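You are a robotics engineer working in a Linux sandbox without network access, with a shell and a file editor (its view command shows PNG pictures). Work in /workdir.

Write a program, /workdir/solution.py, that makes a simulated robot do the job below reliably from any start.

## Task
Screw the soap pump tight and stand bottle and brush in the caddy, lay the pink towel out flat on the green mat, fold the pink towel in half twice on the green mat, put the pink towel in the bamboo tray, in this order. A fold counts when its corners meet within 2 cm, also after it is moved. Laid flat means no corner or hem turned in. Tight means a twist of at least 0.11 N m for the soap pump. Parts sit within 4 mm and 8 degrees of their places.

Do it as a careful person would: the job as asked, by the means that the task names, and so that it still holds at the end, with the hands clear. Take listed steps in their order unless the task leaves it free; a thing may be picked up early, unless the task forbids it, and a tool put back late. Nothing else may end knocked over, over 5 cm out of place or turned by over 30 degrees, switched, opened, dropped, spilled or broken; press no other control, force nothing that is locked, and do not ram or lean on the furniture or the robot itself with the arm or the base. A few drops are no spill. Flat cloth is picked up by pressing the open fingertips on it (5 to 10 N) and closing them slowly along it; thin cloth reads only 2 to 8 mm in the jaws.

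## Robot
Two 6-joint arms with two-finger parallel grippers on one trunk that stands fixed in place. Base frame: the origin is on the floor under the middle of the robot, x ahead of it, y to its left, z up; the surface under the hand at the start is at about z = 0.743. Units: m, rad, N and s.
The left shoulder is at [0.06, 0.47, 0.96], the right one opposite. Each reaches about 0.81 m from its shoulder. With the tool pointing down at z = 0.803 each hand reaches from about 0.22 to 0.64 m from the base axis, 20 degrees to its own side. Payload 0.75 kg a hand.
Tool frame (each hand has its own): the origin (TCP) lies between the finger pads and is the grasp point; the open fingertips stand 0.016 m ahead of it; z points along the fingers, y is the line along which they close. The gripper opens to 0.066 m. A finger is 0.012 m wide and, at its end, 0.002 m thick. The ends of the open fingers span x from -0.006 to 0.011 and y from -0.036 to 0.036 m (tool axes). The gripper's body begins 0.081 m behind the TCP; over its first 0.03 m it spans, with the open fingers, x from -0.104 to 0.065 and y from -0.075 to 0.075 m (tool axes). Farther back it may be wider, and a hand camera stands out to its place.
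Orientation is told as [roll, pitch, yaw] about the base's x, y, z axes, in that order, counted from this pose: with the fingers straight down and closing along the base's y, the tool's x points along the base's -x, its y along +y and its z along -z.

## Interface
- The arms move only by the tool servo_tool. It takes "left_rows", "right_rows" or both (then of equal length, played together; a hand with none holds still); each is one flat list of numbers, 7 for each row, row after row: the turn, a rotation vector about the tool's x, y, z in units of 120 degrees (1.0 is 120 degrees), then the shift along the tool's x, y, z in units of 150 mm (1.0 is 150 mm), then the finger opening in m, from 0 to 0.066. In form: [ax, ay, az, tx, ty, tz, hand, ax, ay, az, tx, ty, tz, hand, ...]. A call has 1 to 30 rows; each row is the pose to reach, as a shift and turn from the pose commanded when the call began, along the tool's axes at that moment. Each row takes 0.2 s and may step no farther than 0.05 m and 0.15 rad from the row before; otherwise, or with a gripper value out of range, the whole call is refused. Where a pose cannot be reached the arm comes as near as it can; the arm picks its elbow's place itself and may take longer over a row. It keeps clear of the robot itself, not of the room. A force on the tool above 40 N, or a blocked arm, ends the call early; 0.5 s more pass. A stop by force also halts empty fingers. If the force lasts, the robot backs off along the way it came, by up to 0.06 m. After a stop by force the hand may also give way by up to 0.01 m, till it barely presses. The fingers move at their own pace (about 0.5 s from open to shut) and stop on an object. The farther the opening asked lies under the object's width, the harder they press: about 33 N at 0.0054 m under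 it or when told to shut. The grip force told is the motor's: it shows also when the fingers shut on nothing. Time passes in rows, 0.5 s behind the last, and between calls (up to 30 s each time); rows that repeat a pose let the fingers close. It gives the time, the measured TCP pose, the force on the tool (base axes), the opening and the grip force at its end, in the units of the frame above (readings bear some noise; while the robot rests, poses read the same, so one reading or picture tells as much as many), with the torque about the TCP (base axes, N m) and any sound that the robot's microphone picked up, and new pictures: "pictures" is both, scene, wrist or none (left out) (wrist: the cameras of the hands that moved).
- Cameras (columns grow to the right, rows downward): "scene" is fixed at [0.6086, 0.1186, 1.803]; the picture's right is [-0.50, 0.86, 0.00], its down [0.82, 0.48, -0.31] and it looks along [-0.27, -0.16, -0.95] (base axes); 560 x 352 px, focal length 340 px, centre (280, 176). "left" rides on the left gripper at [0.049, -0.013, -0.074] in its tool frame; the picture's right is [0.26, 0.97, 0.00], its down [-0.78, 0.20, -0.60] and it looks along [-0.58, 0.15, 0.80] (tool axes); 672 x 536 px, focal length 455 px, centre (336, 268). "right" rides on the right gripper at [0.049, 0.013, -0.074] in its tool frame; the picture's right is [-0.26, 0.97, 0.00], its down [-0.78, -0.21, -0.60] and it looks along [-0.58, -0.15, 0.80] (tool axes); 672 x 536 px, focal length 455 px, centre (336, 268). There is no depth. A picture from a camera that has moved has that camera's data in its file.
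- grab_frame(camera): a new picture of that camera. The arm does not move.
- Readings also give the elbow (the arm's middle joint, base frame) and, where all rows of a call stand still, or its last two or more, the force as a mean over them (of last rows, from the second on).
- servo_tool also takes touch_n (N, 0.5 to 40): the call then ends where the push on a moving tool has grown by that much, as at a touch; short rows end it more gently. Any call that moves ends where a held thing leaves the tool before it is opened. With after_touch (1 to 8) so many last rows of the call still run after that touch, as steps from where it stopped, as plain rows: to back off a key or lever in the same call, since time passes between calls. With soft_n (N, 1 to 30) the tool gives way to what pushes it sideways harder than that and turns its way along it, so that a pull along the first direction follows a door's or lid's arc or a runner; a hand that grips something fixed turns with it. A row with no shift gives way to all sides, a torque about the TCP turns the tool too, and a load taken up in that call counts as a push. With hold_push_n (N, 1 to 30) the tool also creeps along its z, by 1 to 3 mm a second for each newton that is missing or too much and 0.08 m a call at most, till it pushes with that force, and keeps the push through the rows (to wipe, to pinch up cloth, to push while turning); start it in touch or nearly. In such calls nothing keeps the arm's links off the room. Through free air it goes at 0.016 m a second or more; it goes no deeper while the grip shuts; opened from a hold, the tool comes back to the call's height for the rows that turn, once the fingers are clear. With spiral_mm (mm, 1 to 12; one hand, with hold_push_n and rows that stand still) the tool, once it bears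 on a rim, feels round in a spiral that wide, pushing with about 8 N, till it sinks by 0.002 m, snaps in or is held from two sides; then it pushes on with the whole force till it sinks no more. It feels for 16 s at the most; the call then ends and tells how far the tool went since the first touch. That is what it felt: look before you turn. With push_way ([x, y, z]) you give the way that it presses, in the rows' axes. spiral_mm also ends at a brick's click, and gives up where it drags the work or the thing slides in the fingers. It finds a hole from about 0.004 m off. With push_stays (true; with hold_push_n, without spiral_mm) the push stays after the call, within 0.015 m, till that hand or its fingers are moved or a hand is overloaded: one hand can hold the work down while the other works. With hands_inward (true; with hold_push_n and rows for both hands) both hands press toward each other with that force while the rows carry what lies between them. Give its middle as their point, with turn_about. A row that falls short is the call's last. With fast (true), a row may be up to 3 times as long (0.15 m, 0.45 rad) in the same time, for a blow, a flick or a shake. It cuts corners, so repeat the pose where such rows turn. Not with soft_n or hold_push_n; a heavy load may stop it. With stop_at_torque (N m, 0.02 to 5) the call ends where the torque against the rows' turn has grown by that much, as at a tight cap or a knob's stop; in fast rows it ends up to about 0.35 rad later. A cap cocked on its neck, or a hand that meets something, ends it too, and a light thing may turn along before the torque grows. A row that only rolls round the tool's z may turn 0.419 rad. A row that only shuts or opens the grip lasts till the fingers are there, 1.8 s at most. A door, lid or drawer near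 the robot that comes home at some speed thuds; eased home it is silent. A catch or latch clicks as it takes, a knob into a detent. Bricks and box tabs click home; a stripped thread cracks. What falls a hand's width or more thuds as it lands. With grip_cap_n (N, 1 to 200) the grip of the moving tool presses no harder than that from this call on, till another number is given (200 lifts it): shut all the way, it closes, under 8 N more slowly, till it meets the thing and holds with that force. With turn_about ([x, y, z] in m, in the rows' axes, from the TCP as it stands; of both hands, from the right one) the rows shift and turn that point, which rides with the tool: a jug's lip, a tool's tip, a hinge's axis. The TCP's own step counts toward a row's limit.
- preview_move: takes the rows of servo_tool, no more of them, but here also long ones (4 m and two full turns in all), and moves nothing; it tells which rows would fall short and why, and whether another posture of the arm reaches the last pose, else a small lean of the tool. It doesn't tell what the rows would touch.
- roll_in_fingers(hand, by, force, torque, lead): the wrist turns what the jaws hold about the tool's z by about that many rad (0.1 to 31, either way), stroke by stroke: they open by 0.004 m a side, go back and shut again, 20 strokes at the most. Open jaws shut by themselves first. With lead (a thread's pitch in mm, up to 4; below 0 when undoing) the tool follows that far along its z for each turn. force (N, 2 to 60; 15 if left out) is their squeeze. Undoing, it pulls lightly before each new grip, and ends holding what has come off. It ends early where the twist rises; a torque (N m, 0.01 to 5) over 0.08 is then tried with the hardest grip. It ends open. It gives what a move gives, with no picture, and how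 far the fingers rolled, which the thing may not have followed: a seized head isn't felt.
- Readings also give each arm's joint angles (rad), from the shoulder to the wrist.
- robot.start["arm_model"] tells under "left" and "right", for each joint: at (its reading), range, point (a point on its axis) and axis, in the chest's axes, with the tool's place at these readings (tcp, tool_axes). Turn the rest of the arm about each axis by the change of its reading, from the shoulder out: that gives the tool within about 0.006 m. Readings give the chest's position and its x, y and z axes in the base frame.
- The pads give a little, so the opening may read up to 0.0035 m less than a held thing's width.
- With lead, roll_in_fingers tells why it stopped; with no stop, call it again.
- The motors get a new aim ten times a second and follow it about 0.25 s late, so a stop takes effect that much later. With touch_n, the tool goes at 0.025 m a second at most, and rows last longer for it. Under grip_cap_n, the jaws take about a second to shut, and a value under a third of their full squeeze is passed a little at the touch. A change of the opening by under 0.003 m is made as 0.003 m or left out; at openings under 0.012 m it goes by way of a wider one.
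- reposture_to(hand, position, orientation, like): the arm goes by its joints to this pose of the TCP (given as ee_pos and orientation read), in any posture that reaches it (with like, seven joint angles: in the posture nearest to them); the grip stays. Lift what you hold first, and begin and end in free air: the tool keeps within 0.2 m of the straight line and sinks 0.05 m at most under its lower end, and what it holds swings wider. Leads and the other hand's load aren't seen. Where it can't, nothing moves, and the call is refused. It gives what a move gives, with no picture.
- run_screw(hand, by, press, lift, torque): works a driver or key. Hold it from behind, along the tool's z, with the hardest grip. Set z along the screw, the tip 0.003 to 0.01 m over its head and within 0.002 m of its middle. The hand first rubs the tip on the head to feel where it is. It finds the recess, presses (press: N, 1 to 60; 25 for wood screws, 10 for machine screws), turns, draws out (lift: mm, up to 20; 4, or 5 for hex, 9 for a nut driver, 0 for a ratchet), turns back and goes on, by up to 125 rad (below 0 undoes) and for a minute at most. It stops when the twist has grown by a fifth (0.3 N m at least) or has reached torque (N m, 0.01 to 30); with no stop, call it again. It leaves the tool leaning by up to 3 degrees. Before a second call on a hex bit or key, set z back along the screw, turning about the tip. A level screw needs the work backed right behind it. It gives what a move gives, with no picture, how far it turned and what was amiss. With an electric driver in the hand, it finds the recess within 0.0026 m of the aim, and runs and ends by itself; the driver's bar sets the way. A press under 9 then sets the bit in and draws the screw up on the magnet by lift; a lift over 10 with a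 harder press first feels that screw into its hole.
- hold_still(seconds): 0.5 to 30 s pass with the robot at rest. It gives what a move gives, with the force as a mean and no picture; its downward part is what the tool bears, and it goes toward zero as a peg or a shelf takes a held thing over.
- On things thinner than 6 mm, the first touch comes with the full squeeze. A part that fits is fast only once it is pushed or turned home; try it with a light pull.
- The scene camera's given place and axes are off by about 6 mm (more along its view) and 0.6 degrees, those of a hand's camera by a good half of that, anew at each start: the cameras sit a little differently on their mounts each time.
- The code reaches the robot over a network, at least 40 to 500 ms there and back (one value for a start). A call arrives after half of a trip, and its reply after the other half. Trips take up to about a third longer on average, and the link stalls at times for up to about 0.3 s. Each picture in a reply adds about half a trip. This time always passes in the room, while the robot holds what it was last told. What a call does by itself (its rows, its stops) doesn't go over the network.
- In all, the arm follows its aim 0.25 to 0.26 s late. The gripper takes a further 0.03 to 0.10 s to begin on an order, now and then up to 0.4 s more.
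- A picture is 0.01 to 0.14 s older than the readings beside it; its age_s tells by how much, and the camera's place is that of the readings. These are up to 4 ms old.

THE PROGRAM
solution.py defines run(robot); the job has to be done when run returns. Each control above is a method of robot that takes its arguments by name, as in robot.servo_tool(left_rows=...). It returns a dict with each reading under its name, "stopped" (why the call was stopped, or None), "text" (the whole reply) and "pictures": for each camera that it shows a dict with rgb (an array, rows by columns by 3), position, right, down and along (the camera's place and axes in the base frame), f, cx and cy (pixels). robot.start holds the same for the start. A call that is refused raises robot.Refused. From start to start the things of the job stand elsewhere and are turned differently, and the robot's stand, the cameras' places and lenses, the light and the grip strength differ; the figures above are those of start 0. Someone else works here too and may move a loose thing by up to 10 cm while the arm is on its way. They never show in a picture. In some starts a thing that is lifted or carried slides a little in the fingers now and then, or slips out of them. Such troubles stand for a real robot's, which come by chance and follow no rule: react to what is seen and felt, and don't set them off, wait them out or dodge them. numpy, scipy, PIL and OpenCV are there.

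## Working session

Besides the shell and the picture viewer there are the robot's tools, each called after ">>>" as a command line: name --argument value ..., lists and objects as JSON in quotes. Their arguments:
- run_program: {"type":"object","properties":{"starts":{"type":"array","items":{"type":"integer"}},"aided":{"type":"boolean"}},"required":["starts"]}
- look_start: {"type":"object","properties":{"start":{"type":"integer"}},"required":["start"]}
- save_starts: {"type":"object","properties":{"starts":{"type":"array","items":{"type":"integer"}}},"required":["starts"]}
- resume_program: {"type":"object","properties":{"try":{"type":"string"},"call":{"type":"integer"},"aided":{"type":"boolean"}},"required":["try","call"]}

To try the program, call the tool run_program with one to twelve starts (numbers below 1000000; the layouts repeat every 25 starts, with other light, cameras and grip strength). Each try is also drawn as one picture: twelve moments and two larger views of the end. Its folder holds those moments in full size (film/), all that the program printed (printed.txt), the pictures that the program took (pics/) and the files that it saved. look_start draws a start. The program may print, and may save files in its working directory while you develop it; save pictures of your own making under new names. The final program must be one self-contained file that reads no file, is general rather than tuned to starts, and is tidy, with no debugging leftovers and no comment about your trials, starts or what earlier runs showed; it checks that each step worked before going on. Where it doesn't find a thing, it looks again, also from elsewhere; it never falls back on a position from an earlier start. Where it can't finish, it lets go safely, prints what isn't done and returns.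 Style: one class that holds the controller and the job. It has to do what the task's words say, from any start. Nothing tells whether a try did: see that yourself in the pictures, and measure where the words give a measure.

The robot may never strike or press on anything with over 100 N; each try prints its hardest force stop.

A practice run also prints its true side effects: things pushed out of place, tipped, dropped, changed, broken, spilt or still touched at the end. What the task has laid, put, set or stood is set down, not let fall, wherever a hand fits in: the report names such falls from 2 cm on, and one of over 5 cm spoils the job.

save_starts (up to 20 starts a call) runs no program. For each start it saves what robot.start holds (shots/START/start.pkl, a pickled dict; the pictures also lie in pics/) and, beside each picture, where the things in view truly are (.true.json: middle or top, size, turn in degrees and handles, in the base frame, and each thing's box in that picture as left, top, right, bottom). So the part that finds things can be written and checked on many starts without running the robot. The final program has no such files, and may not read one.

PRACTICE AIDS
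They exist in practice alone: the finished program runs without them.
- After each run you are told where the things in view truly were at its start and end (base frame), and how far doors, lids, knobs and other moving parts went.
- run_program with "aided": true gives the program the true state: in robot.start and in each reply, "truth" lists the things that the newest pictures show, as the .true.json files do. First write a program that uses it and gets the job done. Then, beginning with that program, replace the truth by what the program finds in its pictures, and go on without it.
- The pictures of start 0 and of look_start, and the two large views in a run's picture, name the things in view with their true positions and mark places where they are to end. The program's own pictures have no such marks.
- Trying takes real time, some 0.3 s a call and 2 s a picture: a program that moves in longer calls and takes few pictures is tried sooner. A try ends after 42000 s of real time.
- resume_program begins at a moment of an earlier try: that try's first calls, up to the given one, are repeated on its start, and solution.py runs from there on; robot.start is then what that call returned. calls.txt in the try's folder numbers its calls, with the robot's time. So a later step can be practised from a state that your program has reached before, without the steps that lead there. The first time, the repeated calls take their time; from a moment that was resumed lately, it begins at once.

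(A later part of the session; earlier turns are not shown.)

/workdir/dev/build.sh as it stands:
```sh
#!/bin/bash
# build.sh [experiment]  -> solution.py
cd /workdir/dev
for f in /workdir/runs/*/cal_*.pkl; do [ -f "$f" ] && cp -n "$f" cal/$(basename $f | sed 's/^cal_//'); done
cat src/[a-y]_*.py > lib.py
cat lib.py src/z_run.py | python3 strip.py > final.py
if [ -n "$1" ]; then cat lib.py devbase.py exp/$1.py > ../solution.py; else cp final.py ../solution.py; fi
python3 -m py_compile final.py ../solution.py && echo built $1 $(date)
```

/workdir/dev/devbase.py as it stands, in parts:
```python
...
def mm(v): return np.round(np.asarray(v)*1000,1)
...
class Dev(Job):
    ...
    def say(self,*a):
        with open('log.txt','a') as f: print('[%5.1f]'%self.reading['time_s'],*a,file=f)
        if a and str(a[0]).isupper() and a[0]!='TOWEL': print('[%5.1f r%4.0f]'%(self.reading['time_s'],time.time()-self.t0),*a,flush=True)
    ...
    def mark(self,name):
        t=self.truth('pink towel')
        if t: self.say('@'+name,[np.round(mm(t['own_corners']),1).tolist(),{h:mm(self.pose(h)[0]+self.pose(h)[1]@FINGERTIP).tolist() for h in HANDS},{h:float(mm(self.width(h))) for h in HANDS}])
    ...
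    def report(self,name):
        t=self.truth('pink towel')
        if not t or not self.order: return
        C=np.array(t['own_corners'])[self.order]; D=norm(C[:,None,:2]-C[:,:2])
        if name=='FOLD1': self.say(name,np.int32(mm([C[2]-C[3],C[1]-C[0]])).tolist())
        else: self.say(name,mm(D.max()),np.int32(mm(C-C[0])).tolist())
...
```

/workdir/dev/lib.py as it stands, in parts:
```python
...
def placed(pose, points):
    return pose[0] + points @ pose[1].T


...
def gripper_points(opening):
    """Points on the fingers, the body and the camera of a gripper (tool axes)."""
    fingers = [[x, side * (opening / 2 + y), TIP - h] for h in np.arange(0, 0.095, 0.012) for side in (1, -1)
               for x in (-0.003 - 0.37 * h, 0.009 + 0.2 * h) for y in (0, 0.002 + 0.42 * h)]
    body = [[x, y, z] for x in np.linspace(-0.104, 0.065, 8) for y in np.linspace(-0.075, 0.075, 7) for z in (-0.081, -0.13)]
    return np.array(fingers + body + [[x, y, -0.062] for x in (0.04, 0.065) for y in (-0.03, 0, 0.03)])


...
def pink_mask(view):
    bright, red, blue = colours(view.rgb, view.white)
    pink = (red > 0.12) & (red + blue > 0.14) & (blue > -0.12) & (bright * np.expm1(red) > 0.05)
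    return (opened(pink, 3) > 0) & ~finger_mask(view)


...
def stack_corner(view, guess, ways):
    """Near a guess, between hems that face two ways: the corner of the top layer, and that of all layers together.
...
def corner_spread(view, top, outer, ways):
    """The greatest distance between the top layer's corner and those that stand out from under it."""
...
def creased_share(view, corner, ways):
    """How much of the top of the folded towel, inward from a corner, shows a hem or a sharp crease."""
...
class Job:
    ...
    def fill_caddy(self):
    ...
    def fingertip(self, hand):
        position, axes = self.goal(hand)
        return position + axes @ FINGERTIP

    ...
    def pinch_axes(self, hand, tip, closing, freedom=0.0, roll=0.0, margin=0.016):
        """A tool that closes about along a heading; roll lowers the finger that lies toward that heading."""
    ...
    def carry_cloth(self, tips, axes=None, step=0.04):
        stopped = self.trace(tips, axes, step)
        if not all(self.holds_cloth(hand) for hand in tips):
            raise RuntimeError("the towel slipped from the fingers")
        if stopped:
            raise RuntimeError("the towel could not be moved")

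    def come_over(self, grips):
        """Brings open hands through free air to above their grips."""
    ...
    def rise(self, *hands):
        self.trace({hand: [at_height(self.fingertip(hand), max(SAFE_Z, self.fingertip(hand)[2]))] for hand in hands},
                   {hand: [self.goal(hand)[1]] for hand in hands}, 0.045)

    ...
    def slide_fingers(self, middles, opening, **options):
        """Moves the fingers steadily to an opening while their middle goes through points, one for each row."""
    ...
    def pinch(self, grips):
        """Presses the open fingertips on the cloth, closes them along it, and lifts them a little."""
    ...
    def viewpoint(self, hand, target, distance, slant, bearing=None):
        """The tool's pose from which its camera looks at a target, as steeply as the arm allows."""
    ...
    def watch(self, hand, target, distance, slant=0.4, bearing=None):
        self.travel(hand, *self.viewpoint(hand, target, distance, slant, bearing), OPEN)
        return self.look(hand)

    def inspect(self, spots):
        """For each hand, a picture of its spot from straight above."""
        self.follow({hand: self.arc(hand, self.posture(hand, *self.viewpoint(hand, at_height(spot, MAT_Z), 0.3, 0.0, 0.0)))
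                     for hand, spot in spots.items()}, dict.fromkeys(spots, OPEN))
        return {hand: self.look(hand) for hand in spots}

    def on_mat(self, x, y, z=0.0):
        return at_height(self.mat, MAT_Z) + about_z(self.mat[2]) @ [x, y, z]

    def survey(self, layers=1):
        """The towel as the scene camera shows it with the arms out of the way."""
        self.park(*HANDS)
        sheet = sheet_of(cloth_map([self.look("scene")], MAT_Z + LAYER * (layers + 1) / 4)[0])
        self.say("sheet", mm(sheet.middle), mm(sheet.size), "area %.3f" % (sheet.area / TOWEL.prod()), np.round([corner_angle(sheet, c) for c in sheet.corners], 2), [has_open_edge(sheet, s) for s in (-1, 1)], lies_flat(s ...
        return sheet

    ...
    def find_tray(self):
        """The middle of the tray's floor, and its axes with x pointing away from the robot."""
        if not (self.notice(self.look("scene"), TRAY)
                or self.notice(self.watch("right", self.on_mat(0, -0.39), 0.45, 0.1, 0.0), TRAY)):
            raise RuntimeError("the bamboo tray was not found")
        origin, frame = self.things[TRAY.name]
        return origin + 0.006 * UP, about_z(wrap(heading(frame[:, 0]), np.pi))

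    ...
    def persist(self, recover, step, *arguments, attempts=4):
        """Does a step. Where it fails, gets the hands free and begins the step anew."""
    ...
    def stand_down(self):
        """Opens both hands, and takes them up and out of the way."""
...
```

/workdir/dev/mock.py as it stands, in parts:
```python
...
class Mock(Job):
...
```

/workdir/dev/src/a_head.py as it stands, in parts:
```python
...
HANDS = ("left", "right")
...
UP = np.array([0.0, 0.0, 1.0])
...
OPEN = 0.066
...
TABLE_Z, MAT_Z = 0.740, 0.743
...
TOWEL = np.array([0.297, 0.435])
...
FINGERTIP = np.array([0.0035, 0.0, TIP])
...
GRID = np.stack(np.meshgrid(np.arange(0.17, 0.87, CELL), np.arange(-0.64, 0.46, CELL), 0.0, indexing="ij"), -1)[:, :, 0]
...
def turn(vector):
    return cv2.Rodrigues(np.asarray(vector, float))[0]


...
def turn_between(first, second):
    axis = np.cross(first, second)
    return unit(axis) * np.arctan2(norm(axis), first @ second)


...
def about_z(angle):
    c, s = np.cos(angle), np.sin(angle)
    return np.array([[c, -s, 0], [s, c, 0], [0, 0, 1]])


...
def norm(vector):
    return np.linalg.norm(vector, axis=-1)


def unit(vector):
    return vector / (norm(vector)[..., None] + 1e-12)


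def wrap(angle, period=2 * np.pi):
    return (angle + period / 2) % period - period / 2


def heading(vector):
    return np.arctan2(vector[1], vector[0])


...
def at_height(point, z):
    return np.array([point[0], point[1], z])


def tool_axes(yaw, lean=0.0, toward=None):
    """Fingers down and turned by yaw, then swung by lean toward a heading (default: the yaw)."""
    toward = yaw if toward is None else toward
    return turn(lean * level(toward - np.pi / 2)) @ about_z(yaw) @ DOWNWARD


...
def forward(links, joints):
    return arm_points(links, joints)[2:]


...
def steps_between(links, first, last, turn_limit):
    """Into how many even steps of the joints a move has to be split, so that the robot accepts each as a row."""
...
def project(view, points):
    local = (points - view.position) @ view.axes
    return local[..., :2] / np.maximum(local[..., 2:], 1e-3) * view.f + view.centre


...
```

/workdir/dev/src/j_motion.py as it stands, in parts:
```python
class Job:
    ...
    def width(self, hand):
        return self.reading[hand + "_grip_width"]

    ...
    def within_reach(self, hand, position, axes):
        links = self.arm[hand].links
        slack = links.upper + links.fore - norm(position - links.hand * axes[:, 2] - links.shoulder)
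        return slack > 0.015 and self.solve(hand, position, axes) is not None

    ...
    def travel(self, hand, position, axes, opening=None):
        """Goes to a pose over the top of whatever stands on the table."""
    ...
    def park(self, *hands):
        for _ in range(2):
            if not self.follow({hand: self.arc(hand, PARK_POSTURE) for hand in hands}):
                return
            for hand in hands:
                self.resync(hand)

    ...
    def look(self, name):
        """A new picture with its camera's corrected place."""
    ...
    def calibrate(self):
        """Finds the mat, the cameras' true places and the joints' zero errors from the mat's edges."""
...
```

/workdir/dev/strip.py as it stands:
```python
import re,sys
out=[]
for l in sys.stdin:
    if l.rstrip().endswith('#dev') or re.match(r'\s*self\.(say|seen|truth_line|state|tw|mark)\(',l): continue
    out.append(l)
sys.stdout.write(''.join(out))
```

```bash
cd /workdir/dev; cat > exp/all4.py <<'E'
class P(Dev):
    count=0
    def choose(self):
        k=self.variant*5+self.count*7+self.count//4; self.count+=1
        r=np.random.default_rng(self.variant*100+self.count).integers(0,2,4)
        self.o=SimpleNamespace(depth=[.031,.039][r[0]],high=[.004,.016][r[1]],drag=[0,.012][r[2]],firm=[.4,1.][r[3]])
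    def twist(self):
        self.say('tw width',mm(self.width('left')),self.reading['left_ft_torque'],self.reading['left_gripper_force']); return super().twist()
    def transfer(self,sheet,corner,ground,floor,frame):
        self.choose(); o=self.o; self.say('OPT',[int(ground>MAT_Z),o.depth,o.high,o.drag,o.firm])
        signs=np.sign((sheet.middle-corner)@sheet.axes); inward=unit(sheet.axes[:,:2]@signs[:2])
        middles=at_height(corner,ground)+np.outer([.02,o.depth],inward)
        axes=self.pinch_axes('right',middles[1],heading(inward)+np.pi/2,margin=.008)
        grip=SimpleNamespace(middles=middles+.005*abs(axes[2,0])*UP,axes=axes,span=OPEN,lift=.025*(UP+.3*inward),firm=o.firm)
        self.say('inward',[heading(inward),heading(frame@[-1,1,0])]); self.mark('before'); self.come_over({'right':grip})
        if not self.pinch({'right':grip}): raise RuntimeError('not picked')
        v=self.look('right'); beyond=pink_mask(v)[:int(project(self.arm['right'].camera,FINGERTIP)[1])]
        self.say('gripview',v.n,beyond.sum())
        if beyond.sum()>20000: raise RuntimeError('the lowest layer stayed')
        here,swing=at_height(grip.middles[-1],ground),about_z(wrap(heading(frame@[-1,1,0])-heading(inward)))
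        pull,drop=unit(at_height(here-sheet.middle,0)),.135+norm((here-sheet.middle)[:2])
        pitched=turn(.45*np.cross(pull,UP))@grip.axes
        self.carry_cloth({'right':[here-.04*pull+.14*UP,here-.06*pull+(drop+.04)*UP]},{'right':[pitched]*2},.025)
        self.mark('hanging'); self.say('hangview',self.look('right').n)
        if ground==MAT_Z:
            try: self.say('leftview',self.watch('left',self.fingertip('right')-.1*UP,.36,1.45,heading(pull)+np.pi/2).n); self.park('left')
            except RuntimeError as e: self.say('noleft',e)
        middle=floor+frame@[-.01,.003,0]; off=lambda p:swing@at_height(p-sheet.middle,0)
        end=middle+off(grip.middles[-1])+(grip.middles[-1][2]-ground)*UP; short=o.drag*swing@pull
        path=[at_height(end-short,floor[2]+h)-b*swing@pull for b,h in((drop,drop+.04),(drop-.005,drop-.005),(.1,.105),(.03,.035))]
        self.carry_cloth({'right':path+[end-short+(o.high+.002)*UP,end+(o.high+.002)*UP]},{'right':[swing@pitched]*3+[swing@grip.axes]*3},.025)
        self.mark('over'); self.slide_fingers({'right':[end+o.high*UP]*5},.058); self.rise('right')
        return middle+off(corner)
    def views_of(self,corner,floor,frame):
        view,ways=self.inspect({'right':corner})['right'],np.array([frame[:,0],-frame[:,1]]); self.mark('moved'); self.report('TRAY')
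        top,outer=stack_corner(view,corner-.005*ways.sum(0),ways); ns=[view.n]
        spot=at_height(outer,floor[2]+.008)
        for b in (1.0,1.6,2.3):
            for d,sl in ((.22,1.0),(.18,.95)):
                p,a=self.viewpoint('right',spot,d,sl,b) if self.sees(spot,d,sl,b) else (None,None)
                if p is not None: break
            if p is None: continue
            if len(ns)==1: self.travel('right',p,a,OPEN)
            else: self.swing('right',p,a)
            ns.append(self.look('right').n)
        self.say('VIEWS',[ns,mm(floor).tolist(),heading(frame[:,0]),mm(top).tolist(),mm(outer).tolist(),float(mm(norm(outer-top))),float(mm(corner_spread(view,top,outer,ways))),float(creased_share(view,top,ways))])
        self.rise('right'); return outer
    def sees(self,c,d,sl,b):
        cam=self.arm['right'].camera; ahead,axes=tool_axes(b,sl)[:,2],tool_axes(b,sl-.62); axes=turn(turn_between(axes@cam.axes[:,2],ahead))@axes
        return self.within_reach('right',c-d*ahead-axes@cam.position,axes)
    def stow(self,corner):
        ground=MAT_Z
        for k in range(4):
            sheet=self.survey(4); floor,frame=self.find_tray() if k==0 else (floor,frame)
            if sheet.area>.31*TOWEL.prod(): raise RuntimeError('layers')
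            corner=self.views_of(self.transfer(sheet,corner,ground,floor,frame),floor,frame); ground=floor[2]
            C=np.array(self.truths['pink towel']['own_corners'])
            if norm(C[:,None,:2]-C[:,:2]).max()>.024: break
        self.steps_done=3; raise RuntimeError('again')
def run(robot):
    j=P(robot); j.cap=7500
    try:
        j.calibrate()
        if j.variant in (760,805):
            try: j.fill_caddy(); j.say('FILLED')
            except RuntimeError as e: j.say('FAILED',e); j.stand_down()
        j.steps_done=3
        j.persist(j.drop_towel,j.put_towel_away,attempts=20)
    except TimeUp: j.say('TIMEUP')
    except RuntimeError as e: j.say('GAVEUP',e)
E
./build.sh all4; cat /tmp/t3.py
```

```text
built all4 Fri Jan 1 19:43:55 UTC 2027
import sys; sys.path.insert(0,'/workdir/dev')
from mock import *
Mock.resync=lambda s,h:None
lib.pink_mask=lambda v:np.zeros((536,672),bool); lib.creased_share=lib.corner_spread=lambda *a:0
def mask(x,y,sx,sy,yaw=0):
    L=(GRID-[x,y,0])@about_z(yaw); return (abs(L[...,0])<sx/2)&(abs(L[...,1])<sy/2)
for k,mat in enumerate([(.38,-.005,0),(.43,.045,0),(.43,-.005,0),(.38,.045,0)]*3):
    j=Mock(mat); j.loud=k==int(sys.argv[1]); j.scene=None
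    j.things={FILLED.name:(j.on_mat(-.08,.315,0.0),about_z(k))}
    j.notice=lambda *a,**k:True; j.things['tray']=(j.on_mat(-.01,-.39,-.003),np.eye(3))
    xc=mat[0]+np.clip(.4-mat[0],-.022,.022); yc=mat[1]-.01; yaw=[0,.1,-.1][k//4]
    lib.stack_corner=lambda v,g,w:(g-.004*w[0]-.002*w[1],g+.005*w[0])
    try:
        sh=sheet_of(mask(xc,yc,.297,.435,yaw)); j.lay_again(sh,-1); j.lay_again(sh,1); corners=j.fold_long(sh); j.say('--- fold2')
        heap=mask(xc-.08,.045,.155,.22,yaw); base=mask(xc-.08,.045,.155,.22,yaw); lib.cloth_map=lambda v,z:(heap,~heap)
        c=j.fold_across(corners); j.say('--- stow')
        chk=j.check_stowed
        def check(c,fl,fr):
            heap[:]=mask(*fl[:2],.22,.16); chk(c,fl,fr)
        j.check_stowed=check; j.stow(c)
        print(k,round(j.t),'maxstep',[round(np.abs(np.diff(j.trail[h],axis=0)).max(),2) for h in HANDS])
    except RuntimeError as e:
        import traceback; print(k,e,[f.name for f in traceback.extract_tb(e.__traceback__)])
```

```bash
cd /workdir/dev; sed -i 's/self.fingertip(.right.)-.1\*UP,.36,1.45,heading(pull)+np.pi\/2)/self.fingertip("right")-.1*UP,.36,1.35,-1.3)/' exp/all4.py; ./build.sh all4; cat > /tmp/y4.py <<'E'
import sys; sys.path.insert(0,'/workdir/dev')
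from mock import *
Mock.resync=lambda s,h:None; Mock.report=lambda s,n:None; Dev=Mock
exec(open('/workdir/dev/exp/all4.py').read())
pink_mask=lambda v:np.zeros((536,672),bool); creased_share=corner_spread=lambda *a:0
stack_corner=lambda v,g,w:(g-.004*w[0]-.002*w[1],g+.005*w[0])
def mask(x,y,sx,sy,yaw=0):
    L=(GRID-[x,y,0])@about_z(yaw); return (abs(L[...,0])<sx/2)&(abs(L[...,1])<sy/2)
for k,mat in enumerate([(.38,-.005,0),(.43,.045,0),(.43,-.005,0),(.38,.045,0)]):
    j=P(mat); j.loud=k==int(sys.argv[1]); j.truths={'pink towel':{'own_corners':np.zeros((4,3))}}
    j.notice=lambda *a,**k:True; j.things['tray']=(j.on_mat(-.01,-.39,-.003),np.eye(3))
    xc=mat[0]+np.clip(.4-mat[0],-.022,.022); n=[0]
    def cm(v,z):
        n[0]+=1; h=mask(xc-.08,.045,.155,.22) if n[0]==1 else mask(*j.on_mat(-.02,-.385)[:2],.22,.155); return h,~h
    lib.cloth_map=cm
    try: j.stow(np.array([xc-.157,-.065,.761]))
    except RuntimeError as e: print(k,e,round(j.t),[round(np.abs(np.diff(j.trail[h],axis=0)).max(),2) for h in HANDS],'lowest left',min(placed(forward(j.arm['left'].links,q),gripper_points(OPEN))[:,2].min() for q in j.trail['left']))
E
python3 /tmp/y4.py 0 | cut -c1-170 | head -52; python3 /tmp/y4.py 9
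```

```text
built all4 Fri Jan 1 19:44:09 UTC 2027
[0.9] left 1 tip [ 269.6  584.4 1061.5] lean 5 q [-0.5  -0.45  1.95  0.    1.55  0.  ] maxstep 0.00
[0.9] right 1 tip [ 269.5 -584.4 1061.5] lean 5 q [-0.5  -0.45  1.95  0.    1.55  0.  ] maxstep 0.00
[1.3] sheet [320.  45. 743.] [155.5 222.2] area 0.262 [1.63 1.63 1.63 1.63] [np.False_, np.False_] False
[1.7] OPT [0, 0.031, 0.016, 0.012, 1.0]
[1.7] inward [np.float64(0.7853981633974483), np.float64(2.356194490192345)]
[6.4] right 20 tip [257.1 -50.9 940. ] lean 8 q [1.108 0.506 1.198 0.044 1.57  0.32 ] maxstep 0.08
[8.3] right 6 tip [257.1 -50.9 758.7] lean 8 q [1.108 0.742 1.425 0.049 1.107 0.298] maxstep 0.09
[9.6] right 3 tip [257.1 -50.9 739.7] lean 8 q [1.108 0.78  1.426 0.05  1.069 0.296] maxstep 0.01
[9.6] press [1.] rise [-4.] [[0.0, 0.0, 5.0]]
[10.9] right 3 tip [264.9 -43.1 740.8] lean 8 q [1.101 0.808 1.365 0.048 1.102 0.291] maxstep 0.06
[14.0] drift [[0.0, 0.0, 2.1]]
[15.1] right 2 tip [270.2 -37.8 765.8] lean 8 q [1.097 0.781 1.319 0.046 1.174 0.291] maxstep 0.04
[15.1] width [3.0]
[15.5] gripview 0 0
[18.4] right 11 tip [ 296.7    7.8 1021.9] lean 8 q [1.073 0.622 0.722 0.09  1.701 0.281] maxstep 0.19
[18.8] hangview 0
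[23.3] left 19 tip [225.8 254.5 962.8] lean 42 q [ 0.45  -0.54   2.528  0.812  0.912 -1.423] maxstep 0.07
[23.7] leftview 0
[28.2] left 19 tip [ 269.6  584.4 1061.5] lean 5 q [-0.5  -0.45  1.95  0.    1.55  0.  ] maxstep 0.07
[36.3] right 37 tip [ 448.1 -447.1  764.7] lean 8 q [ 0.127  0.419  2.033 -0.193  0.613 -2.075] maxstep 0.22
[38.4] right 7 tip [ 448.1 -447.1  762.7] lean 8 q [ 0.127  0.424  2.034 -0.194  0.607 -2.073] maxstep 0.01
[39.9] right 4 tip [ 448.1 -447.1  940. ] lean 8 q [ 0.127  0.084  1.828 -0.121  1.147 -2.184] maxstep 0.14
[44.4] right 19 tip [ 453.7 -466.6  942.4] lean 37 q [-0.044  0.643  1.097  0.11   2.032 -0.077] maxstep 0.11
[47.9] right 12 tip [ 408.9 -554.7  923.4] lean 22 q [-0.455  0.123  1.88   0.402  1.252 -1.717] maxstep 0.14
[49.4] right 4 tip [ 408.9 -554.7  804.8] lean 22 q [-0.455  0.351  2.019  0.486  0.92  -1.895] maxstep 0.09
[51.5] right 5 tip [ 470.8 -573.3  804.8] lean 22 q [-0.383  0.618  1.53   0.297  1.278 -2.223] maxstep 0.10
[53.8] right 6 tip [ 541.1 -547.1  804.8] lean 22 q [-0.206  0.924  0.942  0.114  1.65  -2.632] maxstep 0.10
[54.2] VIEWS [[0, 0, 0, 0], [370.0, -395.0, 746.0], np.float64(0.0), [461.0, -462.0, 746.0], [470.0, -464.0, 746.0], 9.2, 0.0, 0.0]
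[55.5] right 3 tip [ 541.1 -547.1  940. ] lean 22 q [-0.206  0.842  0.643  0.127  2.028 -2.584] maxstep 0.16
[60.6] left 1 tip [ 269.6  584.4 1061.5] lean 5 q [-0.5  -0.45  1.95  0.    1.55  0.  ] maxstep 0.00
[60.6] right 22 tip [ 269.5 -584.4 1061.5] lean 5 q [-0.5  -0.45  1.95  0.    1.55  0.  ] maxstep 0.12
[61.0] sheet [ 359. -390.  743.] [222.2 155.5] area 0.262 [1.63 1.63 1.63 1.63] [np.False_, np.False_] False
[61.0] OPT [1, 0.039, 0.004, 0, 0.4]
[61.0] inward [np.float64(2.356194490192345), np.float64(2.356194490192345)]
[63.3] right 8 tip [ 455.9 -449.9  940. ] lean 0 q [0.044 0.179 1.691 0.    1.272 0.83 ] maxstep 0.10
[65.2] right 6 tip [ 455.9 -449.9  761. ] lean 0 q [0.044 0.491 1.9   0.    0.751 0.83 ] maxstep 0.10
[66.3] right 2 tip [ 455.9 -449.9  742.8] lean 0 q [0.044 0.536 1.901 0.    0.705 0.83 ] maxstep 0.02
[66.3] press [1.8] rise [-3.3] [[0.0, 0.0, 5.0]]
[67.6] right 3 tip [ 442.4 -436.4  746.4] lean 0 q [0.081 0.499 1.956 0.    0.686 0.866] maxstep 0.05
[70.7] drift [[0.0, 0.0, 5.4]]
[71.8] right 2 tip [ 437.1 -431.1  771.4] lean 0 q [0.096 0.426 1.972 0.    0.744 0.881] maxstep 0.04
[71.8] width [3.0]
[72.2] gripview 0 0
[74.9] right 10 tip [ 390.  -407.2 1016.5] lean 26 q [ 0.402 -0.274  2.02  -0.388  1.138  1.306] maxstep 0.14
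[75.3] hangview 0
[80.8] right 24 tip [ 443.4 -438.4  752. ] lean 0 q [ 0.075  0.487  1.952 -0.     0.703  0.861] maxstep 0.22
[82.9] right 7 tip [ 443.4 -438.4  750. ] lean 0 q [ 0.075  0.492  1.952 -0.     0.697  0.861] maxstep 0.01
[84.4] right 4 tip [ 443.4 -438.4  940. ] lean 0 q [ 0.075  0.142  1.741 -0.     1.258  0.861] maxstep 0.15
[86.9] right 9 tip [ 454.7 -463.6  942.4] lean 37 q [-0.038  0.646  1.091  0.114  2.034 -0.07 ] maxstep 0.10
[90.4] right 12 tip [ 409.9 -551.7  923.4] lean 22 q [-0.446  0.122  1.882  0.403  1.249 -1.71 ] maxstep 0.14
[91.9] right 4 tip [ 409.9 -551.7  804.8] lean 22 q [-0.446  0.35   2.02   0.489  0.916 -1.889] maxstep 0.09
[94.0] right 5 tip [ 471.8 -570.3  804.8] lean 22 q [-0.376  0.618  1.531  0.299  1.276 -2.218] maxstep 0.10
0 again 183 [np.float64(0.07), np.float64(0.22)] lowest left 0.9579568629846361
1 again 184 [np.float64(0.08), np.float64(0.19)] lowest left 0.9579568629846361
2 again 184 [np.float64(0.08), np.float64(0.21)] lowest left 0.9579568629846361
3 again 184 [np.float64(0.07), np.float64(0.21)] lowest left 0.9579568629846361/workdir/dev/mock.py:27: RuntimeWarning: invalid value encountered in arccos
  P,R=s.goal(h); s.say(h,len(p)-1,'tip',mm(P+R@FINGERTIP),'lean %.0f'%np.degrees(np.arccos(-R[2,2])),'q',p[-1],'maxstep %.2f'%np.abs(np.diff(p,axis=0)).max())
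/workdir/dev/mock.py:27: RuntimeWarning: invalid value encountered in arccos
  P,R=s.goal(h); s.say(h,len(p)-1,'tip',mm(P+R@FINGERTIP),'lean %.0f'%np.degrees(np.arccos(-R[2,2])),'q',p[-1],'maxstep %.2f'%np.abs(np.diff(p,axis=0)).max())
```

>>> run_program --starts '[760,805,900,901,902,903,904,906,907,908,909,919]' --aided true

```text
start 760: the program ran to its end; ended at 2808 s after 1628 calls; force stops 1, the hardest at 45 N; side effects: guest towel is still touched; picture: runs/038_start760/film.png
truly, at the start (base frame, m): stone caddy middle [0.296, 0.337, 0.757], turned -92.0 degrees; soap bottle middle [0.631, 0.277, 0.794], turned -26.0 degrees; nail brush middle [0.258, 0.416, 0.773], turned -39.0 degrees; soap pump middle [0.398, 0.43, 0.753], turned -7.0 degrees; pink towel middle [0.569, -0.306, 0.768], its own corners [[0.572, -0.383, 0.743], [0.639, -0.308, 0.743], [0.582, -0.166, 0.743], [0.482, -0.275, 0.816]], 19% lying open; green mat top [0.38, -0.005, 0.743], turned -90.0 degrees; towel tray top [0.37, -0.395, 0.746], turned -90.0 degrees; bamboo tray middle [0.37, -0.395, 0.751], turned -90.0 degrees
truly, at the end (base frame, m): stone caddy middle [0.297, 0.337, 0.757], turned -92.0 degrees; soap bottle middle [0.327, 0.336, 0.804], turned -130.0 degrees; nail brush middle [0.261, 0.338, 0.783], turned 46.0 degrees; soap pump middle [0.327, 0.331, 0.867], turned -4.0 degrees; pink towel middle [0.382, 0.112, 0.941], its own corners [[0.384, 0.173, 1.07], [0.411, 0.144, 1.1], [0.41, 0.138, 0.746], [0.425, 0.054, 0.746]], 13% lying open; green mat top [0.38, -0.005, 0.743], turned -90.0 degrees; towel tray top [0.365, -0.386, 0.746], turned -90.0 degrees; bamboo tray middle [0.365, -0.386, 0.751], turned -90.0 degrees
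wel', 'shake_out', 'take_diagonal']
Attempt 5 to lay the towel out flat failed: the towel slipped from the fingers.
[1676.9 r4306] RETRY RuntimeError("the towel's corner could not be taken") ['put_towel_away', 'spread_towel', 'shake_out', 'take_diagonal', 'take_lowest_corner']
Attempt 6 to lay the towel out flat failed: the towel's corner could not be taken.
[1847.0 r4840] RETRY RuntimeError('the towel slipped from the fingers') ['put_towel_away', 'spread_towel', 'shake_out', 'lay_out', 'lay_down', 'carry_cloth']
Attempt 7 to lay the towel out flat failed: the towel slipped from the fingers.
[1985.2 r5150] FLAT 0.99 1
[2010.1 r5198] FOLD1 [[7, -6, 10], [-1, 0, 13]]
[2046.2 r5265] FOLD2 20.2 [[0, 0, 0], [0, 3, 6], [11, -14, 18], [0, -1, 23]]
[2046.2 r5265] RETRY RuntimeError('the corners of the folded towel lie 19 mm apart') ['put_towel_away', 'fold_across', 'fold_across']
Attempt 8 to fold the towel twice failed: the corners of the folded towel lie 19 mm apart.
[2247.8 r5956] FLAT 0.97 1
[2271.8 r6000] FOLD1 [[2, -9, 16], [4, -1, 16]]
[2308.9 r6073] FOLD2 13.0 [[0, 0, 0], [0, 1, 7], [0, -12, 18], [-2, -4, 24]]
[2314.3 r6077] OPT [0, 0.039, 0.004, 0.012, 1.0]
[2361.1 r6210] TRAY 16.8 [[0, 0, 0], [2, 5, 8], [16, 5, 11], [9, -5, 19]]
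[2371.0 r6217] VIEWS [[502, 505, 506, 507], [359.5, -390.8, 746.0], np.float64(-0.00827170876237071), [456.4, -438.5, 746.0], [466.5, -440.5, 746.0], 10.4, 16.1, 0.00375]
[2377.8 r6221] OPT [1, 0.031, 0.016, 0.012, 1.0]
[2395.3 r6272] RETRY RuntimeError('the lowest layer stayed') ['put_towel_away', 'stow', 'transfer']
Attempt 9 to put the towel in the tray failed: the lowest layer stayed.
[2441.5 r6453] RETRY RuntimeError('the towel slipped from the fingers') ['put_towel_away', 'spread_towel', 'shake_out', 'take_diagonal', 'take_lowest_corner', 'lowest_ray']
Attempt 10 to lay the towel out flat failed: the towel slipped from the fingers.
[2612.4 r7037] FLAT 0.99 1
[2637.2 r7082] FOLD1 [[1, -11, 13], [3, -4, 13]]
[2675.0 r7158] FOLD2 31.8 [[0, 0, 0], [3, -1, 5], [7, -31, 2], [3, -21, 22]]
[2680.4 r7163] OPT [0, 0.039, 0.016, 0, 0.4]
[2731.4 r7319] TRAY 137.4 [[0, 0, 0], [102, -46, -9], [128, -50, -2], [119, -68, 0]]
[2741.5 r7327] VIEWS [[583, 586, 587, 588], [359.5, -387.8, 746.0], np.float64(-0.0033670235568361573), [438.4, -437.8, 746.0], [453.8, -437.9, 746.0], 15.4, 23.9, 0.00796875]
[2743.4 r7328] RETRY RuntimeError('again') ['put_towel_away', 'stow']
Attempt 11 to lay the towel out flat failed: again.
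[2807.6 r7523] TIMEUP

start 805: the program ran to its end; ended at 2963 s after 1960 calls; force stops 1, the hardest at 51 N; side effects: guest towel is still touched; picture: runs/038_start805/film.png
truly, at the start (base frame, m): stone caddy middle [0.284, 0.33, 0.757], turned -97.0 degrees; soap bottle middle [0.413, 0.376, 0.794], turned -164.0 degrees; nail brush middle [0.353, 0.48, 0.773], turned -92.0 degrees; soap pump middle [0.51, 0.29, 0.753], turned 64.0 degrees; pink towel middle [0.632, -0.25, 0.767], its own corners [[0.628, -0.329, 0.743], [0.698, -0.251, 0.743], [0.63, -0.104, 0.744], [0.694, -0.275, 0.799]], 20% lying open; green mat top [0.38, -0.005, 0.743], turned -90.0 degrees; towel tray top [0.37, -0.395, 0.746], turned -90.0 degrees; bamboo tray middle [0.37, -0.395, 0.751], turned -90.0 degrees
truly, at the end (base frame, m): stone caddy middle [0.284, 0.33, 0.757], turned -97.0 degrees; soap bottle middle [0.314, 0.326, 0.804], turned 94.0 degrees; nail brush middle [0.249, 0.335, 0.783], turned -101.0 degrees; soap pump middle [0.313, 0.321, 0.867], turned -10.0 degrees; pink towel middle [0.41, -0.089, 1.332], its own corners [[0.363, -0.104, 1.383], [0.37, -0.08, 1.367], [0.404, -0.065, 1.146], [0.388, -0.055, 1.15]], 9% lying open; green mat top [0.38, -0.005, 0.743], turned -90.0 degrees
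144] VIEWS [[342, 345, 346, 347], [364.5, -397.5, 746.0], np.float64(0.0004886217035899865), [442.7, -452.2, 746.0], [449.1, -452.5, 746.0], 6.5, 7.1, 0.02109375]
[1449.2 r3149] OPT [1, 0.039, 0.004, 0.012, 0.4]
[1465.7 r3208] RETRY RuntimeError('the lowest layer stayed') ['put_towel_away', 'stow', 'transfer']
Attempt 4 to put the towel in the tray failed: the lowest layer stayed.
[1641.2 r3712] FLAT 0.99 1
[1663.0 r3763] FOLD1 [[-7, -13, 9], [-2, 1, 6]]
[1697.1 r3831] FOLD2 8.1 [[0, 0, 0], [-4, 1, 6], [-2, 1, 14], [3, 5, 25]]
[1701.9 r3835] OPT [0, 0.039, 0.004, 0.012, 1.0]
[1744.8 r3945] TRAY 32.5 [[0, 0, 0], [24, 18, 18], [23, 20, 24], [23, 23, 32]]
[1753.3 r3951] VIEWS [[421, 424, 425, 426], [363.2, -396.6, 746.0], np.float64(-0.006939351847502716), [444.6, -435.2, 746.0], [444.5, -457.6, 746.0], 22.4, 34.3, 0.04421875]
[1754.8 r3952] RETRY RuntimeError('again') ['put_towel_away', 'stow']
Attempt 5 to lay the towel out flat failed: again.
[2070.3 r4883] FLAT 0.98 1
[2092.3 r4927] FOLD1 [[7, -7, 20], [12, 5, 9]]
[2126.0 r4997] FOLD2 13.0 [[0, 0, 0], [12, 5, 8], [8, -3, 19], [4, 9, 27]]
[2130.9 r5000] OPT [0, 0.039, 0.004, 0, 1.0]
[2178.6 r5148] TRAY 27.8 [[0, 0, 0], [1, 19, 9], [14, 24, 10], [7, 19, 23]]
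[2187.7 r5155] VIEWS [[524, 527, 528, 529], [364.2, -397.3, 746.0], np.float64(-0.014818795594441658), [447.6, -443.5, 746.0], [454.8, -465.8, 746.0], 23.4, 30.7, 0.0078125]
[2189.2 r5156] RETRY RuntimeError('again') ['put_towel_away', 'stow']
Attempt 6 to lay the towel out flat failed: again.
[2368.3 r5743] FLAT 0.97 1
[2390.7 r5798] FOLD1 [[6, -8, 18], [-6, -2, 5]]
[2424.4 r5867] FOLD2 12.1 [[0, 0, 0], [-6, -3, 5], [-1, -5, 13], [-6, 6, 28]]
[2429.2 r5871] OPT [0, 0.031, 0.016, 0, 1.0]
[2478.2 r6033] TRAY 19.1 [[0, 0, 0], [7, -2, 4], [10, 3, 9], [-3, -11, 19]]
[2486.7 r6039] VIEWS [[597, 600, 601, 602], [364.3, -397.3, 746.0], np.float64(-0.01477265455953436), [454.9, -453.7, 746.0], [472.6, -455.0, 746.0], 17.7, 22.8, 0.0065625]
[2493.4 r6045] OPT [1, 0.039, 0.016, 0.012, 1.0]
[2509.6 r6093] RETRY RuntimeError('the lowest layer stayed') ['put_towel_away', 'stow', 'transfer']
Attempt 7 to put the towel in the tray failed: the lowest layer stayed.
[2873.2 r7280] FLAT 0.97 -1
[2897.1 r7328] FOLD1 [[0, -13, 12], [-11, 10, 15]]
[2897.1 r7328] RETRY RuntimeError('the corners of the first fold do not meet') ['put_towel_away', 'fold_long', 'fold_long']
Attempt 8 to fold the towel twice failed: the corners of the first fold do not meet.
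[2962.4 r7516] TIMEUP

start 900: the program ran to its end; ended at 2706 s after 1481 calls; force stops 2, the hardest at 40 N; side effects: guest towel is still touched; picture: runs/038_start900/film.png
truly, at the start (base frame, m): stone caddy middle [0.323, 0.336, 0.757], turned -95.0 degrees; soap bottle middle [0.481, 0.389, 0.794], turned 145.0 degrees; nail brush middle [0.439, 0.316, 0.773], turned -94.0 degrees; soap pump middle [0.336, 0.429, 0.753], turned 58.0 degrees; pink towel middle [0.608, -0.288, 0.766], its own corners [[0.627, -0.371, 0.743], [0.671, -0.278, 0.743], [0.59, -0.146, 0.743], [0.65, -0.344, 0.805]], 20% lying open; green mat top [0.38, -0.005, 0.743], turned -90.0 degrees; towel tray top [0.37, -0.395, 0.746], turned -90.0 degrees
truly, at the end (base frame, m): stone caddy middle [0.323, 0.337, 0.757], turned -95.0 degrees; soap bottle middle [0.481, 0.389, 0.794], turned 145.0 degrees; nail brush middle [0.439, 0.316, 0.773], turned -94.0 degrees; soap pump middle [0.336, 0.429, 0.753], turned 58.0 degrees; pink towel middle [0.423, -0.051, 0.771], its own corners [[0.426, -0.111, 0.793], [0.435, -0.114, 0.795], [0.443, -0.111, 0.801], [0.447, -0.107, 0.811]], 14% lying open; green mat top [0.38, -0.005, 0.743], turned -90.0 degrees; towel tray top [0.375, -0.383, 0.746], turned -90.0 degrees; bamboo tray middle [0.375, -0.383, 0.751], turned -90.0 degrees; teal t-shirt middle [0.437, 0.72, 0.742], its own corners (two of the hem, then the upper outer ends) [[0.205, 0.553, 0.742], [0.205, 0.886, 0.742], [0.551, 0.972, 0.743], [0.551, 0.467, 0.743]], the middle of its top edge [0.639, 0.72, 0.742], 100% lying open
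14], [-10, 9, 18]]
[1561.4 r4247] OPT [0, 0.031, 0.004, 0.012, 0.4]
[1615.1 r4424] TRAY 14.4 [[0, 0, 0], [-7, 1, 6], [-11, 4, 13], [-12, -8, 14]]
[1625.3 r4432] VIEWS [[359, 362, 363, 364], [375.4, -394.1, 746.0], np.float64(-0.010159438630418014), [461.7, -454.6, 746.0], [477.4, -456.0, 746.0], 15.8, 17.0, 0.00375]
[1632.3 r4437] OPT [1, 0.031, 0.004, 0, 1.0]
A hand met something and was stopped after 1639 s.
[1651.3 r4492] RETRY RuntimeError('the lowest layer stayed') ['put_towel_away', 'stow', 'transfer']
Attempt 5 to put the towel in the tray failed: the lowest layer stayed.
[1938.2 r5343] FLAT 0.97 1
[1963.8 r5391] FOLD1 [[5, -5, 17], [-1, 4, 15]]
[2001.6 r5462] FOLD2 7.2 [[0, 0, 0], [-3, 3, 8], [2, -1, 12], [-2, 5, 25]]
[2007.1 r5466] OPT [0, 0.031, 0.016, 0.012, 1.0]
[2054.4 r5598] TRAY 8.9 [[0, 0, 0], [0, 4, 16], [-6, 4, 24], [-4, -4, 27]]
[2064.9 r5606] VIEWS [[453, 456, 457, 458], [376.3, -393.2, 746.0], np.float64(-0.015566492873244187), [461.0, -449.6, 746.0], [468.5, -449.7, 746.0], 7.5, 8.1, 0.0184375]
[2071.9 r5612] OPT [1, 0.039, 0.016, 0.012, 1.0]
A hand met something and was stopped after 2079 s.
[2092.1 r5677] RETRY RuntimeError('the lowest layer stayed') ['put_towel_away', 'stow', 'transfer']
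Attempt 6 to put the towel in the tray failed: the lowest layer stayed.
[2140.0 r5859] RETRY RuntimeError('the towel slipped from the fingers') ['put_towel_away', 'spread_towel', 'shake_out', 'take_diagonal', 'take_lowest_corner', 'lowest_ray']
Attempt 7 to lay the towel out flat failed: the towel slipped from the fingers.
[2460.4 r6872] FLAT 0.98 -1
[2485.6 r6918] FOLD1 [[-10, -19, 17], [11, -10, 15]]
[2523.5 r6986] FOLD2 16.2 [[0, 0, 0], [9, -8, 6], [4, -5, 12], [15, -6, 29]]
[2529.2 r6990] OPT [0, 0.031, 0.004, 0, 0.4]
[2582.4 r7130] TRAY 15.3 [[0, 0, 0], [6, 5, 6], [8, 4, 17], [3, 15, 35]]
[2593.4 r7138] VIEWS [[561, 564, 565, 566], [375.6, -391.6, 746.0], np.float64(-0.011492011657775691), [454.9, -438.0, 746.0], [460.4, -454.6, 746.0], 17.5, 17.4, 0.02765625]
[2600.7 r7143] OPT [1, 0.039, 0.016, 0, 1.0]
[2615.0 r7182] RETRY RuntimeError('the lowest layer stayed') ['put_towel_away', 'stow', 'transfer']
Attempt 8 to put the towel in the tray failed: the lowest layer stayed.
[2663.2 r7373] RETRY RuntimeError('the towel slipped from the fingers') ['put_towel_away', 'spread_towel', 'shake_out', 'take_diagonal', 'take_lowest_corner', 'lowest_ray']
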